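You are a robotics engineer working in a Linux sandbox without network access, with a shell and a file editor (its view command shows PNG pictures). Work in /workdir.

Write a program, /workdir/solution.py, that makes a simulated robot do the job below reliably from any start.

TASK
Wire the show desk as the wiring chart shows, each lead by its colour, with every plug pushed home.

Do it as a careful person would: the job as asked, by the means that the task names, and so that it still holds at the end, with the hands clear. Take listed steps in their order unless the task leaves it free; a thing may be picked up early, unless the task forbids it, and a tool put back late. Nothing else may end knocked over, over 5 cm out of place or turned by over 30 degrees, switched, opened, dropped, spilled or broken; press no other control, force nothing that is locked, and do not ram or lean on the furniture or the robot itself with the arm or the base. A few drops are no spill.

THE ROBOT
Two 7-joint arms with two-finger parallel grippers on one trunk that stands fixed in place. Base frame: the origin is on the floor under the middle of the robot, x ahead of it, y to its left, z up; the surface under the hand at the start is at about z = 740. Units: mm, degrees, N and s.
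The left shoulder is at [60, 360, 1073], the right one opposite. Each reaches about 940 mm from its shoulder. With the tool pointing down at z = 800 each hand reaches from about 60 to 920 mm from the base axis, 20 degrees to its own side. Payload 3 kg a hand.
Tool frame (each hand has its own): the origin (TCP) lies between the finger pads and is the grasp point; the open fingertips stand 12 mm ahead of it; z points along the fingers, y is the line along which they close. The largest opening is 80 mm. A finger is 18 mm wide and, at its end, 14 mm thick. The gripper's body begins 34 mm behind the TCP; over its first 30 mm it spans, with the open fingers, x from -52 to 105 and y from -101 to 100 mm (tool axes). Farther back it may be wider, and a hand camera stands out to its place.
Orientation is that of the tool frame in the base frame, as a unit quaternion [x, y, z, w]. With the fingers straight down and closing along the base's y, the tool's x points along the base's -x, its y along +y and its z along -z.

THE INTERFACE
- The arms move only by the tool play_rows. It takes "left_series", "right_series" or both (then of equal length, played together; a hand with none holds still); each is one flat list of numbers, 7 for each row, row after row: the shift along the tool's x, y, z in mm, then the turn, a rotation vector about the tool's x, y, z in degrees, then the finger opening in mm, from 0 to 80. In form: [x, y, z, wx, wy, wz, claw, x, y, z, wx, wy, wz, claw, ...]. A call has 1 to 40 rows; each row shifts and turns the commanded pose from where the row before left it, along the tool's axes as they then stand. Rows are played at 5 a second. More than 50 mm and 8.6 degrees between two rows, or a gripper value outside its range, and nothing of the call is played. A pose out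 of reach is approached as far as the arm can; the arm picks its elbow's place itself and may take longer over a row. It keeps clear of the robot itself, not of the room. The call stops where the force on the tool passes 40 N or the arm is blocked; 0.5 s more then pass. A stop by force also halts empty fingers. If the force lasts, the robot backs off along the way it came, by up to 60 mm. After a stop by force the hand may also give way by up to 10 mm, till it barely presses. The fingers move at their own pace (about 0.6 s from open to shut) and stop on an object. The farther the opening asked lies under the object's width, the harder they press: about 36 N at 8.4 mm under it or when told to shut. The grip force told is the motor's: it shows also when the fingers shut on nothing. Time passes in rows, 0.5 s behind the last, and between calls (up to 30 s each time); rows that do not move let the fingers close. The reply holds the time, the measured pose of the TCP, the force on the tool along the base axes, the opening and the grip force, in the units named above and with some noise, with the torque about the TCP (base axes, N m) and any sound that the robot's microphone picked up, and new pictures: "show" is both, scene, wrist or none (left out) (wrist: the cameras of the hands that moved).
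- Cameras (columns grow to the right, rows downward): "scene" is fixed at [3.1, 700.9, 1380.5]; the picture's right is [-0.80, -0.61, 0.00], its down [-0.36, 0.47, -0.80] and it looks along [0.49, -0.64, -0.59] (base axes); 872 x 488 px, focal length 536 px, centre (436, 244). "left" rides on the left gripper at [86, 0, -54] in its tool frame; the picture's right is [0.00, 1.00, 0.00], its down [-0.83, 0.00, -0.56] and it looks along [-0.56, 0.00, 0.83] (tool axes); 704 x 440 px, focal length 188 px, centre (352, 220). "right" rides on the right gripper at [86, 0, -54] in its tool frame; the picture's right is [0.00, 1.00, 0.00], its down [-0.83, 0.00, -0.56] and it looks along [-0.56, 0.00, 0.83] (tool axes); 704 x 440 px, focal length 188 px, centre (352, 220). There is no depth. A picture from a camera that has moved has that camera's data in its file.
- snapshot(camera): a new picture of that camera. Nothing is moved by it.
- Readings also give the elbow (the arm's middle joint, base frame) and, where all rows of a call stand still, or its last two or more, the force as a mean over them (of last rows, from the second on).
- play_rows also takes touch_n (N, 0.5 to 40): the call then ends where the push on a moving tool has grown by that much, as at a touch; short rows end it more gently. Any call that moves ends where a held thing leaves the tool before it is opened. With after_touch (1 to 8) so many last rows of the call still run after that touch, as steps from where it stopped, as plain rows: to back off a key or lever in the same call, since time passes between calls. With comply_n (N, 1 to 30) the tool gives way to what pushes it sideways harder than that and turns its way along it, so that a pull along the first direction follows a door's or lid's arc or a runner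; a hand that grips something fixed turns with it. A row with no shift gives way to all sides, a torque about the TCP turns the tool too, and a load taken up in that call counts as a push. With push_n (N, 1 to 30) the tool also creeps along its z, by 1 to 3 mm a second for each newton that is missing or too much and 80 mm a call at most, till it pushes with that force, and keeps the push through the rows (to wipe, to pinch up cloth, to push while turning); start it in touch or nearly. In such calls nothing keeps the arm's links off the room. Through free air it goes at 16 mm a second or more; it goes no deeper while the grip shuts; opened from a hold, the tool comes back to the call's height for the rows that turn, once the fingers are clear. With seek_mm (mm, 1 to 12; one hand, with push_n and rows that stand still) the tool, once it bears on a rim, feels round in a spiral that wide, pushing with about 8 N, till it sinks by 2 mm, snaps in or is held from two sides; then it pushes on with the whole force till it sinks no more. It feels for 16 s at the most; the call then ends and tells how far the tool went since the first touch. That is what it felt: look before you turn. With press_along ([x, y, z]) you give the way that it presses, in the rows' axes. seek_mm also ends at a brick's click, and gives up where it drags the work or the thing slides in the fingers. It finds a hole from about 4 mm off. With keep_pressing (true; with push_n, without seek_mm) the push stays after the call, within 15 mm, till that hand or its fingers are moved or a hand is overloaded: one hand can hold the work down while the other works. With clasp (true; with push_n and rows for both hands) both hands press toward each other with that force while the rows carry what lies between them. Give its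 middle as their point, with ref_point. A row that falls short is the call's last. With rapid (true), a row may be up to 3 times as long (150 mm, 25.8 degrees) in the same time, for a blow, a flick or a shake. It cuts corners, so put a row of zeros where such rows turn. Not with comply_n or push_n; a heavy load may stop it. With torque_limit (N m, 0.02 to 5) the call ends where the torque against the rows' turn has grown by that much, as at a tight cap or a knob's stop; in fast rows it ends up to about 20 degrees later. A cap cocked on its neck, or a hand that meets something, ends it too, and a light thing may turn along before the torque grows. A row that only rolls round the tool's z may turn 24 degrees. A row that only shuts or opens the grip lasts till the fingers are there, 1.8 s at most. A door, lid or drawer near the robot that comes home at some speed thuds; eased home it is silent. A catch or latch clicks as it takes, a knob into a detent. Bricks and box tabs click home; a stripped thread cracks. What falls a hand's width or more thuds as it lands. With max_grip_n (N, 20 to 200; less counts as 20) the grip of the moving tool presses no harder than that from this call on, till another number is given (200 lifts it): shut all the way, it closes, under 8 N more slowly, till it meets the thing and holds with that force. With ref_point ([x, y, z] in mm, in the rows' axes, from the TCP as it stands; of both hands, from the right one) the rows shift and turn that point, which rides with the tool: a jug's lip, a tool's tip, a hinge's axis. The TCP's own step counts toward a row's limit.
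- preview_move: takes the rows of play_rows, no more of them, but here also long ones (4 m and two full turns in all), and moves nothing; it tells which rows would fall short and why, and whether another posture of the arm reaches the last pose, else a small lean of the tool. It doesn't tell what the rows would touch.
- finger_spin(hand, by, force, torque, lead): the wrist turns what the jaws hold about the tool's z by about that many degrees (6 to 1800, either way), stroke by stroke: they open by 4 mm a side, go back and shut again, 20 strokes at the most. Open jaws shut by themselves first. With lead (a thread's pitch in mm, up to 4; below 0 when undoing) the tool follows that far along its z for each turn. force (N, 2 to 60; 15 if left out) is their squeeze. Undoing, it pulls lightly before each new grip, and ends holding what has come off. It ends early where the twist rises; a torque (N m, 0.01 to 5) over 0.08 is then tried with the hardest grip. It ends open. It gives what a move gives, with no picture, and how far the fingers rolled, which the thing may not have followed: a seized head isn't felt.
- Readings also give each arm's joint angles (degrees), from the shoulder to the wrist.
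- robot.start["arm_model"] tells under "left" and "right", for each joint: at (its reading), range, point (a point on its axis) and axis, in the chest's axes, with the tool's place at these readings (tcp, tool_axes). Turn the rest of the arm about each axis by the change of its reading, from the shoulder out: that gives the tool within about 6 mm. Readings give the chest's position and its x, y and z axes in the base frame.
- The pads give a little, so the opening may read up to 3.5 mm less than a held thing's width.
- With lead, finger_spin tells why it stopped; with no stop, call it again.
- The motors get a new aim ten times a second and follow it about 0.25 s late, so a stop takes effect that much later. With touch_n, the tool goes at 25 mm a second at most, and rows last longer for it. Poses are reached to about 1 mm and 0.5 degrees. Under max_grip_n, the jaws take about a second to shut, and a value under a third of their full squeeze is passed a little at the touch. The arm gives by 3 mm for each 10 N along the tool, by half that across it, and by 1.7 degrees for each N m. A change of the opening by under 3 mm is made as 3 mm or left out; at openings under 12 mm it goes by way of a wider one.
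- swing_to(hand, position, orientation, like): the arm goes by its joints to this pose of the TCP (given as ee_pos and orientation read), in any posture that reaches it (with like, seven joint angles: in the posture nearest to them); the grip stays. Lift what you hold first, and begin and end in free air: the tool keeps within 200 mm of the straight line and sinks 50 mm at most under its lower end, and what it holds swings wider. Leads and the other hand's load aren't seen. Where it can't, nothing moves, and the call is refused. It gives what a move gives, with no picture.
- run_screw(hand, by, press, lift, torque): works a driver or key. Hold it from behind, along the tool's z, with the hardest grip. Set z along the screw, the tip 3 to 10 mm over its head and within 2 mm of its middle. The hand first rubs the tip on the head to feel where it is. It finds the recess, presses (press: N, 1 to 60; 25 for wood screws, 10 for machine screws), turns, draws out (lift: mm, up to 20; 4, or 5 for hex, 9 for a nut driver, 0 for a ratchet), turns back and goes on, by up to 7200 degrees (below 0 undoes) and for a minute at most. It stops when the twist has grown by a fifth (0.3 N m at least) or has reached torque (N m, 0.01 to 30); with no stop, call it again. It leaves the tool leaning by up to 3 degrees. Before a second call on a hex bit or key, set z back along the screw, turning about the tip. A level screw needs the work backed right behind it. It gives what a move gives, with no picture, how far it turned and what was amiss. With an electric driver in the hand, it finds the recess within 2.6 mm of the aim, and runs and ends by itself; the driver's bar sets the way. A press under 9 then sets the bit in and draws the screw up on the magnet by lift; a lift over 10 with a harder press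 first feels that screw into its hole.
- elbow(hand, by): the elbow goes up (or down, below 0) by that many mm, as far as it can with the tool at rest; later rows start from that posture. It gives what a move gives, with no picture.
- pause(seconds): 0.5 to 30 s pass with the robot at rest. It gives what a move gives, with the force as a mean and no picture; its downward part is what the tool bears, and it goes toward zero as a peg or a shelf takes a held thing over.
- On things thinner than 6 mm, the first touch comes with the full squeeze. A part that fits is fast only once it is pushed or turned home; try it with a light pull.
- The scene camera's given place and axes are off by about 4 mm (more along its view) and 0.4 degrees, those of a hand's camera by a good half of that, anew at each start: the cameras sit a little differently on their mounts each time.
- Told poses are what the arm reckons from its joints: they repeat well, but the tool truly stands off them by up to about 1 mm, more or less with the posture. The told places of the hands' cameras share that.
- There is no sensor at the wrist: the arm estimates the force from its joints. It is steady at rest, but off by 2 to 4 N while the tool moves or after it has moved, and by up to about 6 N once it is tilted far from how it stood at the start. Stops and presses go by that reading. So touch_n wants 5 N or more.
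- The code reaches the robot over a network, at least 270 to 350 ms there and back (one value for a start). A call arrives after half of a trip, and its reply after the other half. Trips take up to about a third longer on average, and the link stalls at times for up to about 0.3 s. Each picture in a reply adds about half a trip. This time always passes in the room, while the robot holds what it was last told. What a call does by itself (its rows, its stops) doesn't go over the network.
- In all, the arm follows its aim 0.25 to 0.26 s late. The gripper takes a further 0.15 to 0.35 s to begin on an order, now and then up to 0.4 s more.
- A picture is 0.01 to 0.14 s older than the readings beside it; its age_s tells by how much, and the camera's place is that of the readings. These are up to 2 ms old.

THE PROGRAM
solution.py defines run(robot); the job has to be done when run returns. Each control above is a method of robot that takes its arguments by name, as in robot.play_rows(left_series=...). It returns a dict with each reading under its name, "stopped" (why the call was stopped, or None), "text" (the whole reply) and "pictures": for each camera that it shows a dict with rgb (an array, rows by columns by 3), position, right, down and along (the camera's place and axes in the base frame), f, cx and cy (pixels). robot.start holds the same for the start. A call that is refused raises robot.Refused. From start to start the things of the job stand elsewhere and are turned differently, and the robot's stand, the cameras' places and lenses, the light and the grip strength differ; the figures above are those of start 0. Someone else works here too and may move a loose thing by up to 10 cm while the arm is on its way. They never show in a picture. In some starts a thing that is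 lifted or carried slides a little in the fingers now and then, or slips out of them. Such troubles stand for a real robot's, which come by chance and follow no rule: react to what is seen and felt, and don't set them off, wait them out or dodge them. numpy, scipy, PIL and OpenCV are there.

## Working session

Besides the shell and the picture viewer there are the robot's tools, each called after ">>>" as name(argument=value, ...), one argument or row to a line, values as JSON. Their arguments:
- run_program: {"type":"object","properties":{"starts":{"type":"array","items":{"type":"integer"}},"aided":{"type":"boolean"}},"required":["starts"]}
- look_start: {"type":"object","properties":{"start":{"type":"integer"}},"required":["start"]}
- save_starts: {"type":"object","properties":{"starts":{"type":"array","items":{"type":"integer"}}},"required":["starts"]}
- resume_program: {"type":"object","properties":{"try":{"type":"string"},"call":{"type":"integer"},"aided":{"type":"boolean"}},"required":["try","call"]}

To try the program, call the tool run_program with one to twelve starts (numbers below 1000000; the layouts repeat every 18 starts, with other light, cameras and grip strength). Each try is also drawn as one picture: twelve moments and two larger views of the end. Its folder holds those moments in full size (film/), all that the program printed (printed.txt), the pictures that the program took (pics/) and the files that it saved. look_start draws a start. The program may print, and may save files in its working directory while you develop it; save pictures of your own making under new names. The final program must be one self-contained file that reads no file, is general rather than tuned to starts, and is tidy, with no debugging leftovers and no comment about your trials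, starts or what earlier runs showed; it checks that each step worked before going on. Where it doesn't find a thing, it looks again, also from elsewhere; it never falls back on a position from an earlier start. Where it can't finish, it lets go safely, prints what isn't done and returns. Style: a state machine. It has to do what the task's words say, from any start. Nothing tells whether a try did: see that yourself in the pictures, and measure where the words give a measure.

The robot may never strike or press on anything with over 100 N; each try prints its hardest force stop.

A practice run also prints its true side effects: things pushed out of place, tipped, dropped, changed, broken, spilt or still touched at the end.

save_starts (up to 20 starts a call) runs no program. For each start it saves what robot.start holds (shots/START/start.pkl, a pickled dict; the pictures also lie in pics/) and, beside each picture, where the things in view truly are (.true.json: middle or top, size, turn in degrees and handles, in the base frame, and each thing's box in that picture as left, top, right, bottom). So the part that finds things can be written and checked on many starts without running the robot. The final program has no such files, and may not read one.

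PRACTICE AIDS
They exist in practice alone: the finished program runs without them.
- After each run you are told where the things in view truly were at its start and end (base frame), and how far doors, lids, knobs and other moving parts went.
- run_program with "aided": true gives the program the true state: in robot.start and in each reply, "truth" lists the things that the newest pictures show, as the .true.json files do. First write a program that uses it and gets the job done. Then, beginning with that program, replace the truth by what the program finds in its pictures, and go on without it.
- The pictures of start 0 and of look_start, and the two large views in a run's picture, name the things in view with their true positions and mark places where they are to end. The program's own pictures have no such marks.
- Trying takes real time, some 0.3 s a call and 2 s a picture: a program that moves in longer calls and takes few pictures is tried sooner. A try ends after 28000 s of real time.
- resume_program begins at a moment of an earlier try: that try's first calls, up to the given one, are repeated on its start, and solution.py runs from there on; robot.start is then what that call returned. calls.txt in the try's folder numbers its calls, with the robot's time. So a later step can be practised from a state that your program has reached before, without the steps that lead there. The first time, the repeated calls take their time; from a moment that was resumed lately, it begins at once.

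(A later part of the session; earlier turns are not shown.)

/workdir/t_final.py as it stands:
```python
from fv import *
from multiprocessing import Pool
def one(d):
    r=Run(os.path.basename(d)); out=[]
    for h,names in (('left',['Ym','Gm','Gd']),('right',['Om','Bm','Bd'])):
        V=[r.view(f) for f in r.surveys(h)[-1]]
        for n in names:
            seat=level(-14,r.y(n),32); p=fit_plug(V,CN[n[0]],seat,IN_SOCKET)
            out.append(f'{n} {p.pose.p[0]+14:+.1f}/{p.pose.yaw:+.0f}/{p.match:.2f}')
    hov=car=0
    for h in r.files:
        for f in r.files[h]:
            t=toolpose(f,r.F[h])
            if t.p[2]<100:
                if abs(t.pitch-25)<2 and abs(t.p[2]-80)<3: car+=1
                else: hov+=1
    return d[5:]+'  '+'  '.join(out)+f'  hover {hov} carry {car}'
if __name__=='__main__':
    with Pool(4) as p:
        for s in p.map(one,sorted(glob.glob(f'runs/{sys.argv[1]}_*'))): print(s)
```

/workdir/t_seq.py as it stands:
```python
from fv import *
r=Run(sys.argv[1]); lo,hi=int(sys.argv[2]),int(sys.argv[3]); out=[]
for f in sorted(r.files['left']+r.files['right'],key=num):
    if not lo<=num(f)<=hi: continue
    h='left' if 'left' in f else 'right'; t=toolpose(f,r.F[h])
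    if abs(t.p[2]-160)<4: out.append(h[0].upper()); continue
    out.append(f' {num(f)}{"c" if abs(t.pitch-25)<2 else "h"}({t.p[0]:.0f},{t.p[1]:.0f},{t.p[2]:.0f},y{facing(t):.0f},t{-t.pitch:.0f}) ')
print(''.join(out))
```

>>> run_program(
  starts=[80011,80014,80015,80019,80020,80021,80022,80023,80024,80025,80026,80027],
)

```text
start 80011: the program ran to its end; ended at 876 s after 390 calls; force stops 0; side effects: none; picture: runs/057_start80011/film.png
truly, at the start (base frame, mm): yellow lead middle [386.0, 191.0, 744.0]; yellow plug middle [508.0, 209.0, 746.0], turned -97.0 degrees; yellow plug middle [513.0, 150.0, 746.0], turned -93.0 degrees; green lead middle [362.0, 262.0, 744.0]; green plug middle [490.0, 310.0, 747.0], turned -79.0 degrees; green plug middle [484.0, 253.0, 747.0], turned -82.0 degrees; red lead middle [398.0, -24.0, 743.0]; red plug middle [502.0, 56.0, 747.0], turned -65.0 degrees; red plug middle [527.0, 2.0, 747.0], turned -65.0 degrees; orange lead middle [313.0, -148.0, 744.0]; orange plug middle [447.0, -145.0, 746.0], turned -102.0 degrees; orange plug middle [421.0, -202.0, 747.0], turned -99.0 degrees; black lead middle [408.0, -154.0, 744.0]; black plug middle [507.0, -70.0, 746.0], turned -62.0 degrees; black plug middle [532.0, -125.0, 746.0], turned -64.0 degrees; blue lead middle [425.0, -259.0, 743.0]
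truly, at the end (base frame, mm): yellow lead middle [475.0, 220.0, 755.0]; yellow plug middle [580.0, 347.0, 772.0], turned -90.0 degrees; yellow plug middle [580.0, 90.0, 772.0], turned -90.0 degrees; green lead middle [473.0, 176.0, 755.0]; green plug middle [582.0, 301.0, 772.0], turned -90.0 degrees; green plug middle [582.0, 53.0, 772.0], turned -90.0 degrees; red lead middle [473.0, 115.0, 756.0]; red plug middle [591.0, 210.0, 772.0], turned -90.0 degrees; red plug middle [591.0, 14.0, 772.0], turned -90.0 degrees; orange lead middle [466.0, -128.0, 755.0]; orange plug middle [580.0, -24.0, 772.0], turned -89.0 degrees; orange plug middle [580.0, -215.0, 772.0], turned -90.0 degrees; black lead middle [472.0, -183.0, 755.0]; black plug middle [581.0, -62.0, 772.0], turned -90.0 degrees; black plug middle [581.0, -305.0, 772.0], turned -90.0 degrees; blue lead middle [474.0, -268.0, 755.0]

start 80014: the program ran to its end; ended at 838 s after 371 calls; force stops 0; side effects: none; picture: runs/057_start80014/film.png
truly, at the start (base frame, mm): yellow lead middle [534.0, 148.0, 743.0]; yellow plug middle [657.0, 113.0, 746.0], turned -119.0 degrees; yellow plug middle [628.0, 61.0, 746.0], turned -119.0 degrees; green lead middle [477.0, 268.0, 743.0]; green plug middle [602.0, 307.0, 747.0], turned -86.0 degrees; green plug middle [606.0, 247.0, 747.0], turned -86.0 degrees; red lead middle [510.0, 20.0, 743.0]; red plug middle [639.0, -6.0, 747.0], turned -115.0 degrees; red plug middle [613.0, -61.0, 747.0], turned -115.0 degrees; orange lead middle [437.0, -325.0, 743.0]; orange plug middle [537.0, -244.0, 745.0], turned -65.0 degrees; orange plug middle [563.0, -299.0, 745.0], turned -65.0 degrees; black lead middle [501.0, -196.0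, 743.0]; black plug middle [620.0, -148.0, 746.0], turned -82.0 degrees; black plug middle [629.0, -208.0, 746.0], turned -82.0 degrees; blue lead middle [495.0, -489.0, 743.0]
truly, at the end (base frame, mm): yellow lead middle [576.0, 173.0, 756.0]; yellow plug middle [680.0, 298.0, 773.0], turned -91.0 degrees; yellow plug middle [680.0, 40.0, 772.0], turned -91.0 degrees; green lead middle [573.0, 136.0, 755.0]; green plug middle [682.0, 251.0, 772.0], turned -88.0 degrees; green plug middle [682.0, 3.0, 772.0], turned -92.0 degrees; red lead middle [574.0, 64.0, 754.0]; red plug middle [691.0, 160.0, 772.0], turned -90.0 degrees; red plug middle [691.0, -36.0, 772.0], turned -90.0 degrees; orange lead middle [565.0, -170.0, 754.0]; orange plug middle [680.0, -74.0, 772.0], turned -89.0 degrees; orange plug middle [680.0, -264.0, 772.0], turned -91.0 degrees; black lead middle [573.0, -232.0, 754.0]; black plug middle [681.0, -112.0, 772.0], turned -90.0 degrees; black plug middle [681.0, -355.0, 772.0], turned -90.0 degrees; blue lead middle [574.0, -315.0, 756.0]

start 80015: the program ran to its end; ended at 1144 s after 499 calls; force stops 0; side effects: none; picture: runs/057_start80015/film.png
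truly, at the start (base frame, mm): yellow lead middle [332.0, 117.0, 744.0]; yellow plug middle [440.0, 186.0, 746.0], turned -71.0 degrees; yellow plug middle [458.0, 131.0, 746.0], turned -75.0 degrees; green lead middle [422.0, 337.0, 743.0]; green plug middle [549.0, 367.0, 747.0], turned -90.0 degrees; green plug middle [549.0, 307.0, 747.0], turned -90.0 degrees; red lead middle [352.0, 69.0, 745.0]; red plug middle [481.0, 54.0, 747.0], turned -105.0 degrees; red plug middle [467.0, 9.0, 747.0], turned -105.0 degrees; orange lead middle [371.0, -157.0, 743.0]; orange plug middle [498.0, -168.0, 745.0], turned -109.0 degrees; orange plug middle [479.0, -225.0, 745.0], turned -108.0 degrees; black lead middle [371.0, -33.0, 743.0]; black plug middle [499.0, -44.0, 746.0], turned -109.0 degrees; black plug middle [479.0, -101.0, 746.0], turned -109.0 degrees; blue lead middle [409.0, -342.0, 743.0]
truly, at the end (base frame, mm): yellow lead middle [477.0, 213.0, 757.0]; yellow plug middle [580.0, 347.0, 772.0], turned -89.0 degrees; yellow plug middle [580.0, 90.0, 772.0], turned -91.0 degrees; green lead middle [474.0, 185.0, 753.0]; green plug middle [582.0, 301.0, 772.0], turned -90.0 degrees; green plug middle [582.0, 52.0, 772.0], turned -91.0 degrees; red lead middle [476.0, 115.0, 756.0]; red plug middle [591.0, 210.0, 772.0], turned -90.0 degrees; red plug middle [591.0, 14.0, 772.0], turned -90.0 degrees; orange lead middle [465.0, -119.0, 753.0]; orange plug middle [580.0, -24.0, 772.0], turned -90.0 degrees; orange plug middle [580.0, -215.0, 772.0], turned -91.0 degrees; black lead middle [472.0, -184.0, 756.0]; black plug middle [581.0, -62.0, 772.0], turned -90.0 degrees; black plug middle [581.0, -305.0, 772.0], turned -90.0 degrees; blue lead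 middle [474.0, -268.0, 755.0]

start 80019: the program ran to its end; ended at 976 s after 436 calls; force stops 0; side effects: none; picture: runs/057_start80019/film.png
truly, at the start (base frame, mm): yellow lead middle [396.0, 242.0, 743.0]; yellow plug middle [517.0, 282.0, 746.0], turned -85.0 degrees; yellow plug middle [522.0, 222.0, 746.0], turned -85.0 degrees; green lead middle [389.0, 365.0, 743.0]; green plug middle [518.0, 383.0, 747.0], turned -95.0 degrees; green plug middle [512.0, 323.0, 747.0], turned -95.0 degrees; red lead middle [456.0, 119.0, 743.0]; red plug middle [584.0, 148.0, 747.0], turned -91.0 degrees; red plug middle [583.0, 88.0, 747.0], turned -90.0 degrees; orange lead middle [382.0, -75.0, 743.0]; orange plug middle [507.0, -49.0, 745.0], turned -92.0 degrees; orange plug middle [505.0, -109.0, 745.0], turned -92.0 degrees; black lead middle [468.0, 2.0, 743.0]; black plug middle [595.0, 4.0, 746.0], turned -100.0 degrees; black plug middle [585.0, -55.0, 746.0], turned -100.0 degrees; blue lead middle [420.0, -260.0, 743.0]
truly, at the end (base frame, mm): yellow lead middle [527.0, 307.0, 753.0]; yellow plug middle [630.0, 447.0, 772.0], turned -89.0 degrees; yellow plug middle [630.0, 190.0, 772.0], turned -90.0 degrees; green lead middle [527.0, 282.0, 755.0]; green plug middle [632.0, 401.0, 772.0], turned -90.0 degrees; green plug middle [632.0, 152.0, 772.0], turned -91.0 degrees; red lead middle [531.0, 192.0, 754.0]; red plug middle [641.0, 310.0, 772.0], turned -90.0 degrees; red plug middle [641.0, 114.0, 772.0], turned -90.0 degrees; orange lead middle [522.0, -25.0, 753.0]; orange plug middle [630.0, 76.0, 772.0], turned -90.0 degrees; orange plug middle [631.0, -115.0, 772.0], turned -90.0 degrees; black lead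 middle [523.0, -75.0, 754.0]; black plug middle [631.0, 38.0, 772.0], turned -90.0 degrees; black plug middle [631.0, -205.0, 772.0], turned -90.0 degrees; blue lead middle [524.0, -165.0, 755.0]

start 80020: the program ran to its end; ended at 814 s after 363 calls; force stops 0; side effects: none; picture: runs/057_start80020/film.png
truly, at the start (base frame, mm): yellow lead middle [474.0, 302.0, 744.0]; yellow plug middle [595.0, 260.0, 746.0], turned -124.0 degrees; yellow plug middle [561.0, 210.0, 746.0], turned -124.0 degrees; green lead middle [482.0, 331.0, 744.0]; green plug middle [595.0, 395.0, 747.0], turned -78.0 degrees; green plug middle [612.0, 336.0, 747.0], turned -74.0 degrees; red lead middle [462.0, 93.0, 743.0]; red plug middle [584.0, 142.0, 747.0], turned -81.0 degrees; red plug middle [593.0, 83.0, 747.0], turned -81.0 degrees; orange lead middle [424.0, -70.0, 743.0]; orange plug middle [546.0, -31.0, 746.0], turned -86.0 degrees; orange plug middle [550.0, -91.0, 745.0], turned -86.0 degrees; black lead middle [526.0, -11.0, 743.0]; black plug middle [646.0, -54.0, 746.0], turned -123.0 degrees; black plug middle [613.0, -104.0, 746.0], turned -123.0 degrees; blue lead middle [521.0, -209.0, 743.0]
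truly, at the end (base frame, mm): yellow lead middle [579.0, 262.0, 752.0]; yellow plug middle [680.0, 397.0, 772.0], turned -89.0 degrees; yellow plug middle [680.0, 140.0, 773.0], turned -91.0 degrees; green lead middle [577.0, 234.0, 754.0]; green plug middle [682.0, 351.0, 772.0], turned -89.0 degrees; green plug middle [682.0, 102.0, 772.0], turned -91.0 degrees; red lead middle [573.0, 164.0, 756.0]; red plug middle [691.0, 260.0, 772.0], turned -90.0 degrees; red plug middle [691.0, 64.0, 772.0], turned -90.0 degrees; orange lead middle [565.0, -67.0, 755.0]; orange plug middle [680.0, 26.0, 772.0], turned -90.0 degrees; orange plug middle [680.0, -165.0, 772.0], turned -90.0 degrees; black lead middle [574.0, -145.0, 754.0]; black plug middle [681.0, -12.0, 772.0], turned -89.0 degrees; black plug middle [681.0, -255.0, 772.0], turned -90.0 degrees; blue lead middle [584.0, -203.0, 755.0]

start 80021: the program ran to its end; ended at 741 s after 324 calls; force stops 0; side effects: none; picture: runs/057_start80021/film.png
truly, at the start (base frame, mm): yellow lead middle [318.0, 252.0, 743.0]; yellow plug middle [441.0, 216.0, 746.0], turned -120.0 degrees; yellow plug middle [411.0, 164.0, 746.0], turned -120.0 degrees; green lead middle [345.0, 355.0, 743.0]; green plug middle [468.0, 397.0, 747.0], turned -85.0 degrees; green plug middle [474.0, 337.0, 747.0], turned -84.0 degrees; red lead middle [340.0, 58.0, 743.0]; red plug middle [468.0, 86.0, 747.0], turned -91.0 degrees; red plug middle [467.0, 26.0, 747.0], turned -91.0 degrees; orange lead middle [355.0, -142.0, 743.0]; orange plug middle [482.0, -152.0, 745.0], turned -107.0 degrees; orange plug middle [464.0, -209.0, 745.0], turned -109.0 degrees; black lead middle [298.0, -92.0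, 744.0]; black plug middle [410.0, -22.0, 746.0], turned -66.0 degrees; black plug middle [414.0, -62.0, 746.0], turned -68.0 degrees; blue lead middle [320.0, -254.0, 743.0]
truly, at the end (base frame, mm): yellow lead middle [429.0, 262.0, 756.0]; yellow plug middle [530.0, 397.0, 772.0], turned -90.0 degrees; yellow plug middle [530.0, 140.0, 772.0], turned -90.0 degrees; green lead middle [423.0, 232.0, 753.0]; green plug middle [532.0, 351.0, 772.0], turned -90.0 degrees; green plug middle [532.0, 102.0, 772.0], turned -90.0 degrees; red lead middle [423.0, 165.0, 757.0]; red plug middle [541.0, 260.0, 772.0], turned -90.0 degrees; red plug middle [541.0, 64.0, 772.0], turned -90.0 degrees; orange lead middle [415.0, -70.0, 754.0]; orange plug middle [530.0, 26.0, 772.0], turned -90.0 degrees; orange plug middle [531.0, -165.0, 772.0], turned -90.0 degrees; black lead middle [423.0, -132.0, 754.0]; black plug middle [531.0, -12.0, 772.0], turned -89.0 degrees; black plug middle [531.0, -255.0, 772.0], turned -89.0 degrees; blue lead middle [424.0, -214.0, 756.0]

start 80022: the program ran to its end; ended at 988 s after 453 calls; force stops 0; side effects: none; picture: runs/057_start80022/film.png
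truly, at the start (base frame, mm): yellow lead middle [410.0, 52.0, 743.0]; yellow plug middle [527.0, 103.0, 746.0], turned -80.0 degrees; yellow plug middle [537.0, 43.0, 746.0], turned -80.0 degrees; green lead middle [433.0, 205.0, 743.0]; green plug middle [561.0, 231.0, 747.0], turned -92.0 degrees; green plug middle [559.0, 171.0, 747.0], turned -92.0 degrees; red lead middle [512.0, -9.0, 743.0]; red plug middle [641.0, 16.0, 747.0], turned -93.0 degrees; red plug middle [638.0, -44.0, 747.0], turned -93.0 degrees; orange lead middle [408.0, -290.0, 743.0]; orange plug middle [513.0, -217.0, 745.0], turned -69.0 degrees; orange plug middle [535.0, -273.0, 745.0], turned -70.0 degrees; black lead middle [443.0, -123.0, 743.0]; black plug middle [566.0, -85.0, 746.0], turned -86.0 degrees; black plug middle [569.0, -145.0, 746.0], turned -86.0 degrees; blue lead middle [401.0, -348.0, 743.0]
truly, at the end (base frame, mm): yellow lead middle [575.0, 170.0, 756.0]; yellow plug middle [680.0, 297.0, 772.0], turned -90.0 degrees; yellow plug middle [680.0, 40.0, 772.0], turned -90.0 degrees; green lead middle [573.0, 126.0, 755.0]; green plug middle [682.0, 251.0, 772.0], turned -90.0 degrees; green plug middle [682.0, 2.0, 772.0], turned -90.0 degrees; red lead middle [574.0, 63.0, 755.0]; red plug middle [691.0, 160.0, 772.0], turned -90.0 degrees; red plug middle [691.0, -36.0, 772.0], turned -90.0 degrees; orange lead middle [567.0, -179.0, 753.0]; orange plug middle [680.0, -74.0, 772.0], turned -89.0 degrees; orange plug middle [680.0, -265.0, 772.0], turned -89.0 degrees; black lead middle [572.0, -234.0, 755.0]; black plug middle [681.0, -112.0, 772.0], turned -90.0 degrees; black plug middle [681.0, -355.0, 772.0], turned -90.0 degrees; blue lead middle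 [575.0, -311.0, 755.0]

start 80023: the program ran to its end; ended at 1090 s after 491 calls; force stops 0; side effects: none; picture: runs/057_start80023/film.png
truly, at the start (base frame, mm): yellow lead middle [374.0, 105.0, 744.0]; yellow plug middle [503.0, 101.0, 746.0], turned -109.0 degrees; yellow plug middle [485.0, 42.0, 746.0], turned -103.0 degrees; green lead middle [356.0, 136.0, 745.0]; green plug middle [441.0, 230.0, 747.0], turned -57.0 degrees; green plug middle [479.0, 185.0, 747.0], turned -56.0 degrees; red lead middle [383.0, -40.0, 743.0]; red plug middle [513.0, -29.0, 747.0], turned -98.0 degrees; red plug middle [505.0, -88.0, 747.0], turned -98.0 degrees; orange lead middle [401.0, -348.0, 744.0]; orange plug middle [506.0, -276.0, 745.0], turned -68.0 degrees; orange plug middle [529.0, -331.0, 745.0], turned -68.0 degrees; black lead middle [400.0, -138.0, 743.0]; black plug middle [527.0, -156.0, 746.0], turned -112.0 degrees; black plug middle [505.0, -212.0, 746.0], turned -112.0 degrees; blue lead middle [313.0, -361.0, 743.0]
truly, at the end (base frame, mm): yellow lead middle [475.0, 119.0, 754.0]; yellow plug middle [580.0, 247.0, 772.0], turned -89.0 degrees; yellow plug middle [580.0, -10.0, 772.0], turned -91.0 degrees; green lead middle [472.0, 76.0, 757.0]; green plug middle [582.0, 201.0, 772.0], turned -89.0 degrees; green plug middle [582.0, -48.0, 772.0], turned -91.0 degrees; red lead middle [473.0, 13.0, 755.0]; red plug middle [591.0, 110.0, 772.0], turned -90.0 degrees; red plug middle [591.0, -86.0, 772.0], turned -90.0 degrees; orange lead middle [469.0, -236.0, 753.0]; orange plug middle [580.0, -124.0, 772.0], turned -89.0 degrees; orange plug middle [580.0, -315.0, 772.0], turned -91.0 degrees; black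 lead middle [472.0, -285.0, 754.0]; black plug middle [581.0, -162.0, 772.0], turned -89.0 degrees; black plug middle [581.0, -405.0, 772.0], turned -91.0 degrees; blue lead middle [476.0, -369.0, 757.0]

start 80024: the program ran to its end; ended at 877 s after 394 calls; force stops 0; side effects: none; picture: runs/057_start80024/film.png
truly, at the start (base frame, mm): yellow lead middle [483.0, -16.0, 744.0]; yellow plug middle [561.0, 86.0, 746.0], turned -53.0 degrees; yellow plug middle [598.0, 38.0, 746.0], turned -51.0 degrees; green lead middle [424.0, 160.0, 743.0]; green plug middle [548.0, 201.0, 747.0], turned -85.0 degrees; green plug middle [553.0, 142.0, 747.0], turned -85.0 degrees; red lead middle [429.0, -48.0, 745.0]; red plug middle [560.0, -25.0, 747.0], turned -91.0 degrees; red plug middle [554.0, -85.0, 747.0], turned -98.0 degrees; orange lead middle [428.0, -335.0, 743.0]; orange plug middle [553.0, -312.0, 745.0], turned -93.0 degrees; orange plug middle [550.0, -371.0, 745.0], turned -93.0 degrees; black lead middle [418.0, -190.0, 743.0]; black plug middle [541.0, -151.0, 746.0], turned -86.0 degrees; black plug middle [545.0, -211.0, 746.0], turned -86.0 degrees; blue lead middle [349.0, -347.0, 743.0]
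truly, at the end (base frame, mm): yellow lead middle [528.0, 115.0, 753.0]; yellow plug middle [630.0, 247.0, 772.0], turned -89.0 degrees; yellow plug middle [630.0, -10.0, 772.0], turned -91.0 degrees; green lead middle [523.0, 76.0, 754.0]; green plug middle [632.0, 201.0, 772.0], turned -89.0 degrees; green plug middle [632.0, -47.0, 772.0], turned -91.0 degrees; red lead middle [524.0, 11.0, 756.0]; red plug middle [641.0, 110.0, 772.0], turned -90.0 degrees; red plug middle [641.0, -86.0, 772.0], turned -90.0 degrees; orange lead middle [515.0, -227.0, 753.0]; orange plug middle [630.0, -124.0, 772.0], turned -89.0 degrees; orange plug middle [630.0, -315.0, 772.0], turned -90.0 degrees; black lead middle [527.0, -270.0, 753.0]; black plug middle [631.0, -162.0, 772.0], turned -90.0 degrees; black plug middle [631.0, -405.0, 772.0], turned -91.0 degrees; blue lead middle [524.0, -366.0, 756.0]

start 80025: the program ran to its end; ended at 775 s after 352 calls; force stops 0; side effects: none; picture: runs/057_start80025/film.png
truly, at the start (base frame, mm): yellow lead middle [428.0, 41.0, 745.0]; yellow plug middle [527.0, 123.0, 746.0], turned -65.0 degrees; yellow plug middle [553.0, 69.0, 746.0], turned -64.0 degrees; green lead middle [389.0, 245.0, 743.0]; green plug middle [518.0, 254.0, 747.0], turned -99.0 degrees; green plug middle [509.0, 194.0, 747.0], turned -99.0 degrees; red lead middle [444.0, -7.0, 743.0]; red plug middle [572.0, 24.0, 747.0], turned -89.0 degrees; red plug middle [572.0, -36.0, 747.0], turned -90.0 degrees; orange lead middle [419.0, -284.0, 743.0]; orange plug middle [542.0, -249.0, 745.0], turned -88.0 degrees; orange plug middle [544.0, -309.0, 745.0], turned -88.0 degrees; black lead middle [463.0, -116.0,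 743.0]; black plug middle [590.0, -131.0, 746.0], turned -110.0 degrees; black plug middle [569.0, -188.0, 746.0], turned -110.0 degrees; blue lead middle [355.0, -409.0, 743.0]
truly, at the end (base frame, mm): yellow lead middle [527.0, 169.0, 752.0]; yellow plug middle [630.0, 297.0, 772.0], turned -90.0 degrees; yellow plug middle [630.0, 40.0, 772.0], turned -90.0 degrees; green lead middle [522.0, 126.0, 757.0]; green plug middle [632.0, 251.0, 772.0], turned -89.0 degrees; green plug middle [632.0, 2.0, 772.0], turned -90.0 degrees; red lead middle [524.0, 64.0, 755.0]; red plug middle [641.0, 160.0, 772.0], turned -90.0 degrees; red plug middle [641.0, -36.0, 772.0], turned -90.0 degrees; orange lead middle [517.0, -186.0, 754.0]; orange plug middle [630.0, -74.0, 772.0], turned -89.0 degrees; orange plug middle [631.0, -265.0, 772.0], turned -90.0 degrees; black lead middle [526.0, -222.0, 756.0]; black plug middle [631.0, -112.0, 772.0], turned -90.0 degrees; black plug middle [631.0, -355.0, 772.0], turned -90.0 degrees; blue lead middle [524.0, -316.0, 756.0]

start 80026: the program ran to its end; ended at 1482 s after 665 calls; force stops 0; side effects: none; picture: runs/057_start80026/film.png
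truly, at the start (base frame, mm): yellow lead middle [524.0, 116.0, 743.0]; yellow plug middle [630.0, 188.0, 746.0], turned -69.0 degrees; yellow plug middle [651.0, 132.0, 746.0], turned -69.0 degrees; green lead middle [442.0, 250.0, 743.0]; green plug middle [553.0, 317.0, 747.0], turned -72.0 degrees; green plug middle [572.0, 260.0, 747.0], turned -72.0 degrees; red lead middle [495.0, 29.0, 743.0]; red plug middle [616.0, 80.0, 747.0], turned -81.0 degrees; red plug middle [626.0, 20.0, 747.0], turned -81.0 degrees; orange lead middle [460.0, -178.0, 743.0]; orange plug middle [587.0, -190.0, 745.0], turned -109.0 degrees; orange plug middle [568.0, -246.0, 745.0], turned -109.0 degrees; black lead middle [506.0, -78.0, 743.0]; black plug middle [622.0, -23.0, 746.0], turned -79.0 degrees; black plug middle [634.0, -82.0, 746.0], turned -79.0 degrees; blue lead middle [469.0, -300.0, 743.0]
truly, at the end (base frame, mm): yellow lead middle [576.0, 215.0, 754.0]; yellow plug middle [680.0, 346.0, 772.0], turned -88.0 degrees; yellow plug middle [680.0, 90.0, 772.0], turned -91.0 degrees; green lead middle [578.0, 191.0, 757.0]; green plug middle [682.0, 301.0, 772.0], turned -90.0 degrees; green plug middle [682.0, 52.0, 772.0], turned -90.0 degrees; red lead middle [574.0, 110.0, 754.0]; red plug middle [691.0, 210.0, 772.0], turned -90.0 degrees; red plug middle [691.0, 14.0, 772.0], turned -90.0 degrees; orange lead middle [573.0, -121.0, 756.0]; orange plug middle [680.0, -24.0, 772.0], turned -90.0 degrees; orange plug middle [680.0, -215.0, 773.0], turned -91.0 degrees; black lead middle [573.0, -175.0, 753.0]; black plug middle [681.0, -62.0, 772.0], turned -90.0 degrees; black plug middle [681.0, -305.0, 772.0], turned -91.0 degrees; blue lead middle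 [574.0, -265.0, 755.0]

start 80027: the program ran to its end; ended at 823 s after 368 calls; force stops 0; side effects: none; picture: runs/057_start80027/film.png
truly, at the start (base frame, mm): yellow lead middle [294.0, 192.0, 744.0]; yellow plug middle [415.0, 150.0, 746.0], turned -123.0 degrees; yellow plug middle [383.0, 100.0, 746.0], turned -123.0 degrees; green lead middle [352.0, 262.0, 743.0]; green plug middle [467.0, 327.0, 747.0], turned -72.0 degrees; green plug middle [481.0, 269.0, 747.0], turned -73.0 degrees; red lead middle [359.0, 48.0, 743.0]; red plug middle [480.0, 104.0, 747.0], turned -86.0 degrees; red plug middle [484.0, 44.0, 747.0], turned -86.0 degrees; orange lead middle [358.0, -197.0, 743.0]; orange plug middle [485.0, -212.0, 745.0], turned -110.0 degrees; orange plug middle [464.0, -268.0, 745.0], turned -110.0 degrees; black lead middle [348.0, -101.0, 743.0]; black plug middle [471.0, -66.0, 746.0], turned -88.0 degrees; black plug middle [473.0, -126.0, 746.0], turned -88.0 degrees; blue lead middle [339.0, -409.0, 743.0]
truly, at the end (base frame, mm): yellow lead middle [426.0, 211.0, 756.0]; yellow plug middle [530.0, 347.0, 772.0], turned -90.0 degrees; yellow plug middle [530.0, 90.0, 772.0], turned -91.0 degrees; green lead middle [424.0, 185.0, 755.0]; green plug middle [532.0, 301.0, 772.0], turned -89.0 degrees; green plug middle [532.0, 53.0, 772.0], turned -92.0 degrees; red lead middle [425.0, 107.0, 755.0]; red plug middle [541.0, 210.0, 772.0], turned -90.0 degrees; red plug middle [541.0, 14.0, 772.0], turned -90.0 degrees; orange lead middle [415.0, -121.0, 754.0]; orange plug middle [530.0, -24.0, 772.0], turned -89.0 degrees; orange plug middle [531.0, -215.0, 772.0], turned -90.0 degrees; black lead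 middle [423.0, -181.0, 754.0]; black plug middle [531.0, -62.0, 772.0], turned -90.0 degrees; black plug middle [531.0, -305.0, 772.0], turned -90.0 degrees; blue lead middle [424.0, -265.0, 756.0]
```

```bash
cd /workdir && for r in runs/057_*; do echo "$r: $(cat $r/printed.txt | tr '\n' '|')"; done; python3 t_final.py 057; python3 t_seq.py 057_start80026 45 999; python3 endpics.py 057
```

```text
runs/057_start80011: 
runs/057_start80014: 
runs/057_start80015: 
runs/057_start80019: 
runs/057_start80020: 
runs/057_start80021: 
runs/057_start80022: 
runs/057_start80023: 
runs/057_start80024: 
runs/057_start80025: 
runs/057_start80026: 
runs/057_start80027: 
057_start80011  Ym +0.0/-0/0.99  Gm -0.0/-2/1.00  Gd +0.3/+1/1.00  Om -0.1/+0/0.98  Bm -0.0/+0/1.00  Bd +0.5/-0/0.99  hover 13 carry 12
057_start80014  Ym +0.2/-1/0.99  Gm +0.1/-3/1.00  Gd +0.1/+2/1.00  Om -0.5/+1/0.88  Bm -0.7/-0/0.94  Bd -0.2/-1/0.97  hover 12 carry 12
057_start80015  Ym +0.1/-2/1.00  Gm +0.2/-1/1.00  Gd +0.1/+1/1.00  Om -0.8/-1/0.99  Bm -0.6/+0/1.00  Bd +0.5/-0/0.99  hover 14 carry 12
057_start80019  Ym +0.4/-0/0.99  Gm +0.4/-1/1.00  Gd +0.2/+1/1.00  Om +0.1/+0/0.93  Bm +0.3/-1/1.00  Bd +0.6/-1/1.00  hover 13 carry 12
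057_start80020  Ym -0.4/-1/0.99  Gm -0.2/-2/1.00  Gd -0.1/+1/1.00  Om -0.5/-0/0.99  Bm -0.3/-0/1.00  Bd +0.3/-2/1.00  hover 13 carry 13
057_start80021  Ym +0.3/-1/0.99  Gm +0.5/-1/1.00  Gd +0.1/+0/1.00  Om -0.3/+0/0.99  Bm -0.0/+0/1.00  Bd +0.6/+0/0.96  hover 12 carry 12
057_start80022  Ym -0.1/-0/0.99  Gm -0.0/-2/1.00  Gd +0.5/+0/1.00  Om -0.0/-0/1.00  Bm -0.1/-0/1.00  Bd +0.3/-1/0.99  hover 14 carry 12
057_start80023  Ym +0.3/-1/1.00  Gm +0.4/-1/1.00  Gd +0.4/+1/1.00  Om -0.3/+0/0.99  Bm -0.4/-0/1.00  Bd +0.5/-0/1.00  hover 18 carry 12
057_start80024  Ym -0.5/-1/1.00  Gm -0.3/-1/1.00  Gd -0.2/+1/1.00  Om -0.1/+0/1.00  Bm -0.2/+1/1.00  Bd +0.5/+0/1.00  hover 12 carry 12
057_start80025  Ym +0.1/-1/0.99  Gm +0.3/-2/1.00  Gd +0.0/+1/1.00  Om -0.6/-0/0.98  Bm -1.0/+1/1.00  Bd +0.0/-1/1.00  hover 12 carry 12
057_start80026  Ym -0.1/-1/0.99  Gm -0.0/-2/1.00  Gd +0.1/+0/1.00  Om +0.0/-1/0.99  Bm +0.1/-0/1.00  Bd +0.4/-0/1.00  hover 19 carry 15
057_start80027  Ym -0.3/-1/1.00  Gm -0.3/-4/1.00  Gd +0.4/+1/1.00  Om -0.5/-0/0.99  Bm -0.2/+1/1.00  Bd +1.0/-0/1.00  hover 12 carry 12
RRLLL 63h(-74,21,65,y11,t8)  68c(-108,-18,81,y-0,t-25) RRRRRRLLL 114h(-68,232,64,y21,t5)  119c(-111,392,81,y0,t-25) LLL 139h(-44,183,64,y-11,t8)  144c(-110,135,81,y-0,t-25) LLLLLLLLL 176h(-92,124,64,y10,t7)  181c(-110,255,81,y0,t-25) LLLLLLLLL 212h(-79,72,64,y-37,t8)  216c(-110,59,81,y-0,t-25) LLLLLLRRR 248h(-90,-98,65,y-8,t8)  252c(-109,-261,81,y-0,t-25) RRRLLLLLLLLL 291h(-109,-145,65,y-18,t7) RRRLLLLLLLLL 326h(-106,-145,66,y-17,t7)  332c(-109,20,82,y-0,t-25) RRRLLLLLLLLL 367h(-118,29,65,y60,t1) RRRLLLLLLLLL 401h(-102,-283,65,y-27,t8)  406c(-109,-93,82,y0,t-25) RRRLLLLLLLLL 443h(-18,392,69,y1,t10)  449h(-16,393,41,y-0,t5) LLLLLLLLLLLL 488h(-128,304,64,y18,t8)  493c(-110,98,81,y-0,t-25) LLLRRR 517h(-125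,-336,66,y-52,t7)  521c(-109,-351,81,y-0,t-25) RRRLLL 547h(-130,412,64,y69,t6)  552c(-110,346,81,y-0,t-25) LLLRRRRRR 597h(-135,0,64,y62,t-3)  602c(-108,20,81,y0,t-25) RRRRRR 637h(-184,-144,65,y-82,t22)  643c(-109,-171,81,y-0,t-25)  649h(-16,-170,51,y-2,t20)  654c(-109,-170,81,y0,t-25) RRRRRRRRR 700h(-168,-109,65,y-51,t12)  706c(-108,-171,81,y-0,t-25) RRRLLL
```

View /workdir/v/a.png

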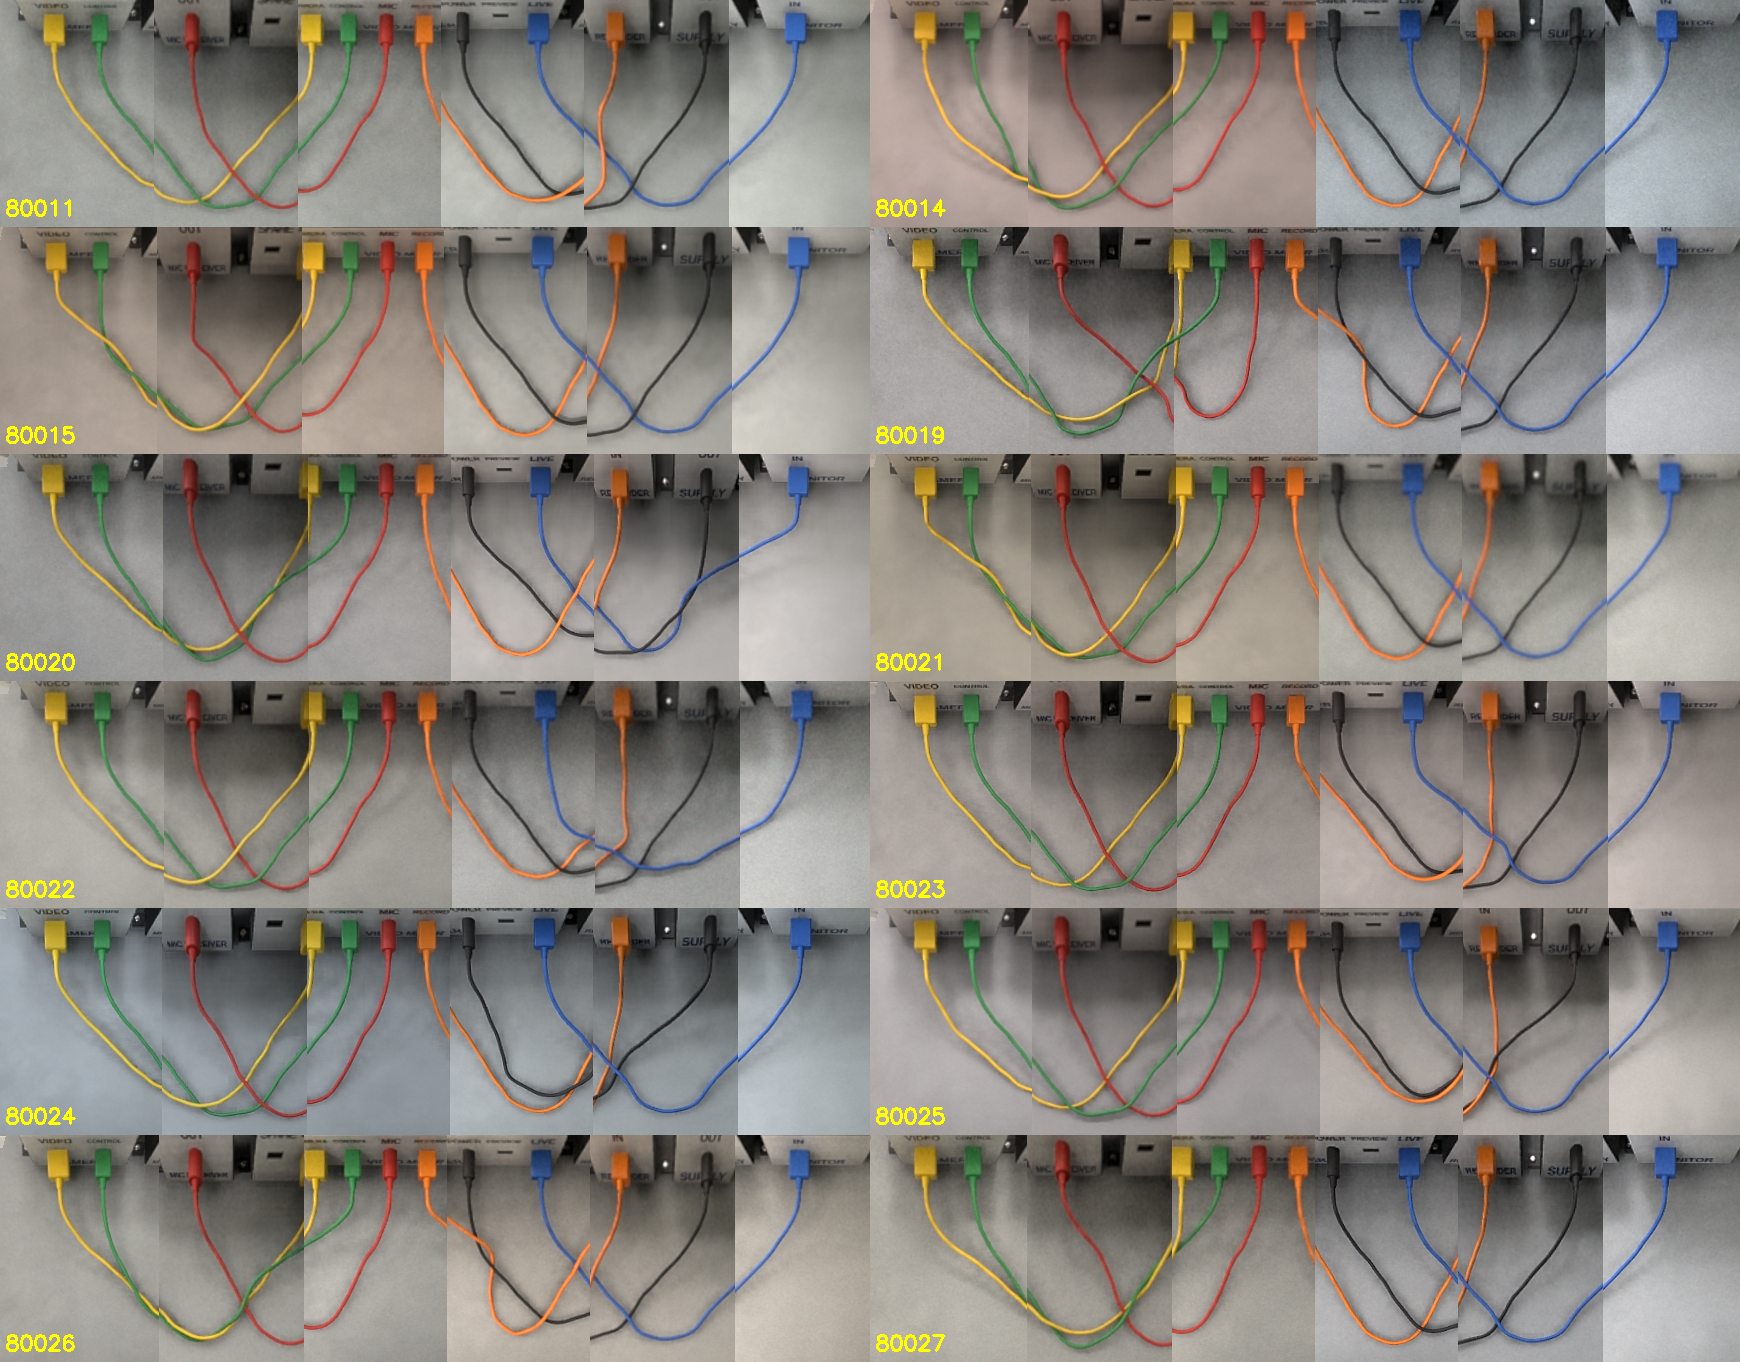

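```bash
cd /workdir && cmp solution.py runs/057_start80027/solution.py && cmp solution.py runs/055_start70002/solution.py && echo identical; grep -c -E "open\(|truth|pickle|_log" solution.py; tail -4 solution.py
```

```text
identical
0


def run(robot):
    Job(robot).run()
```

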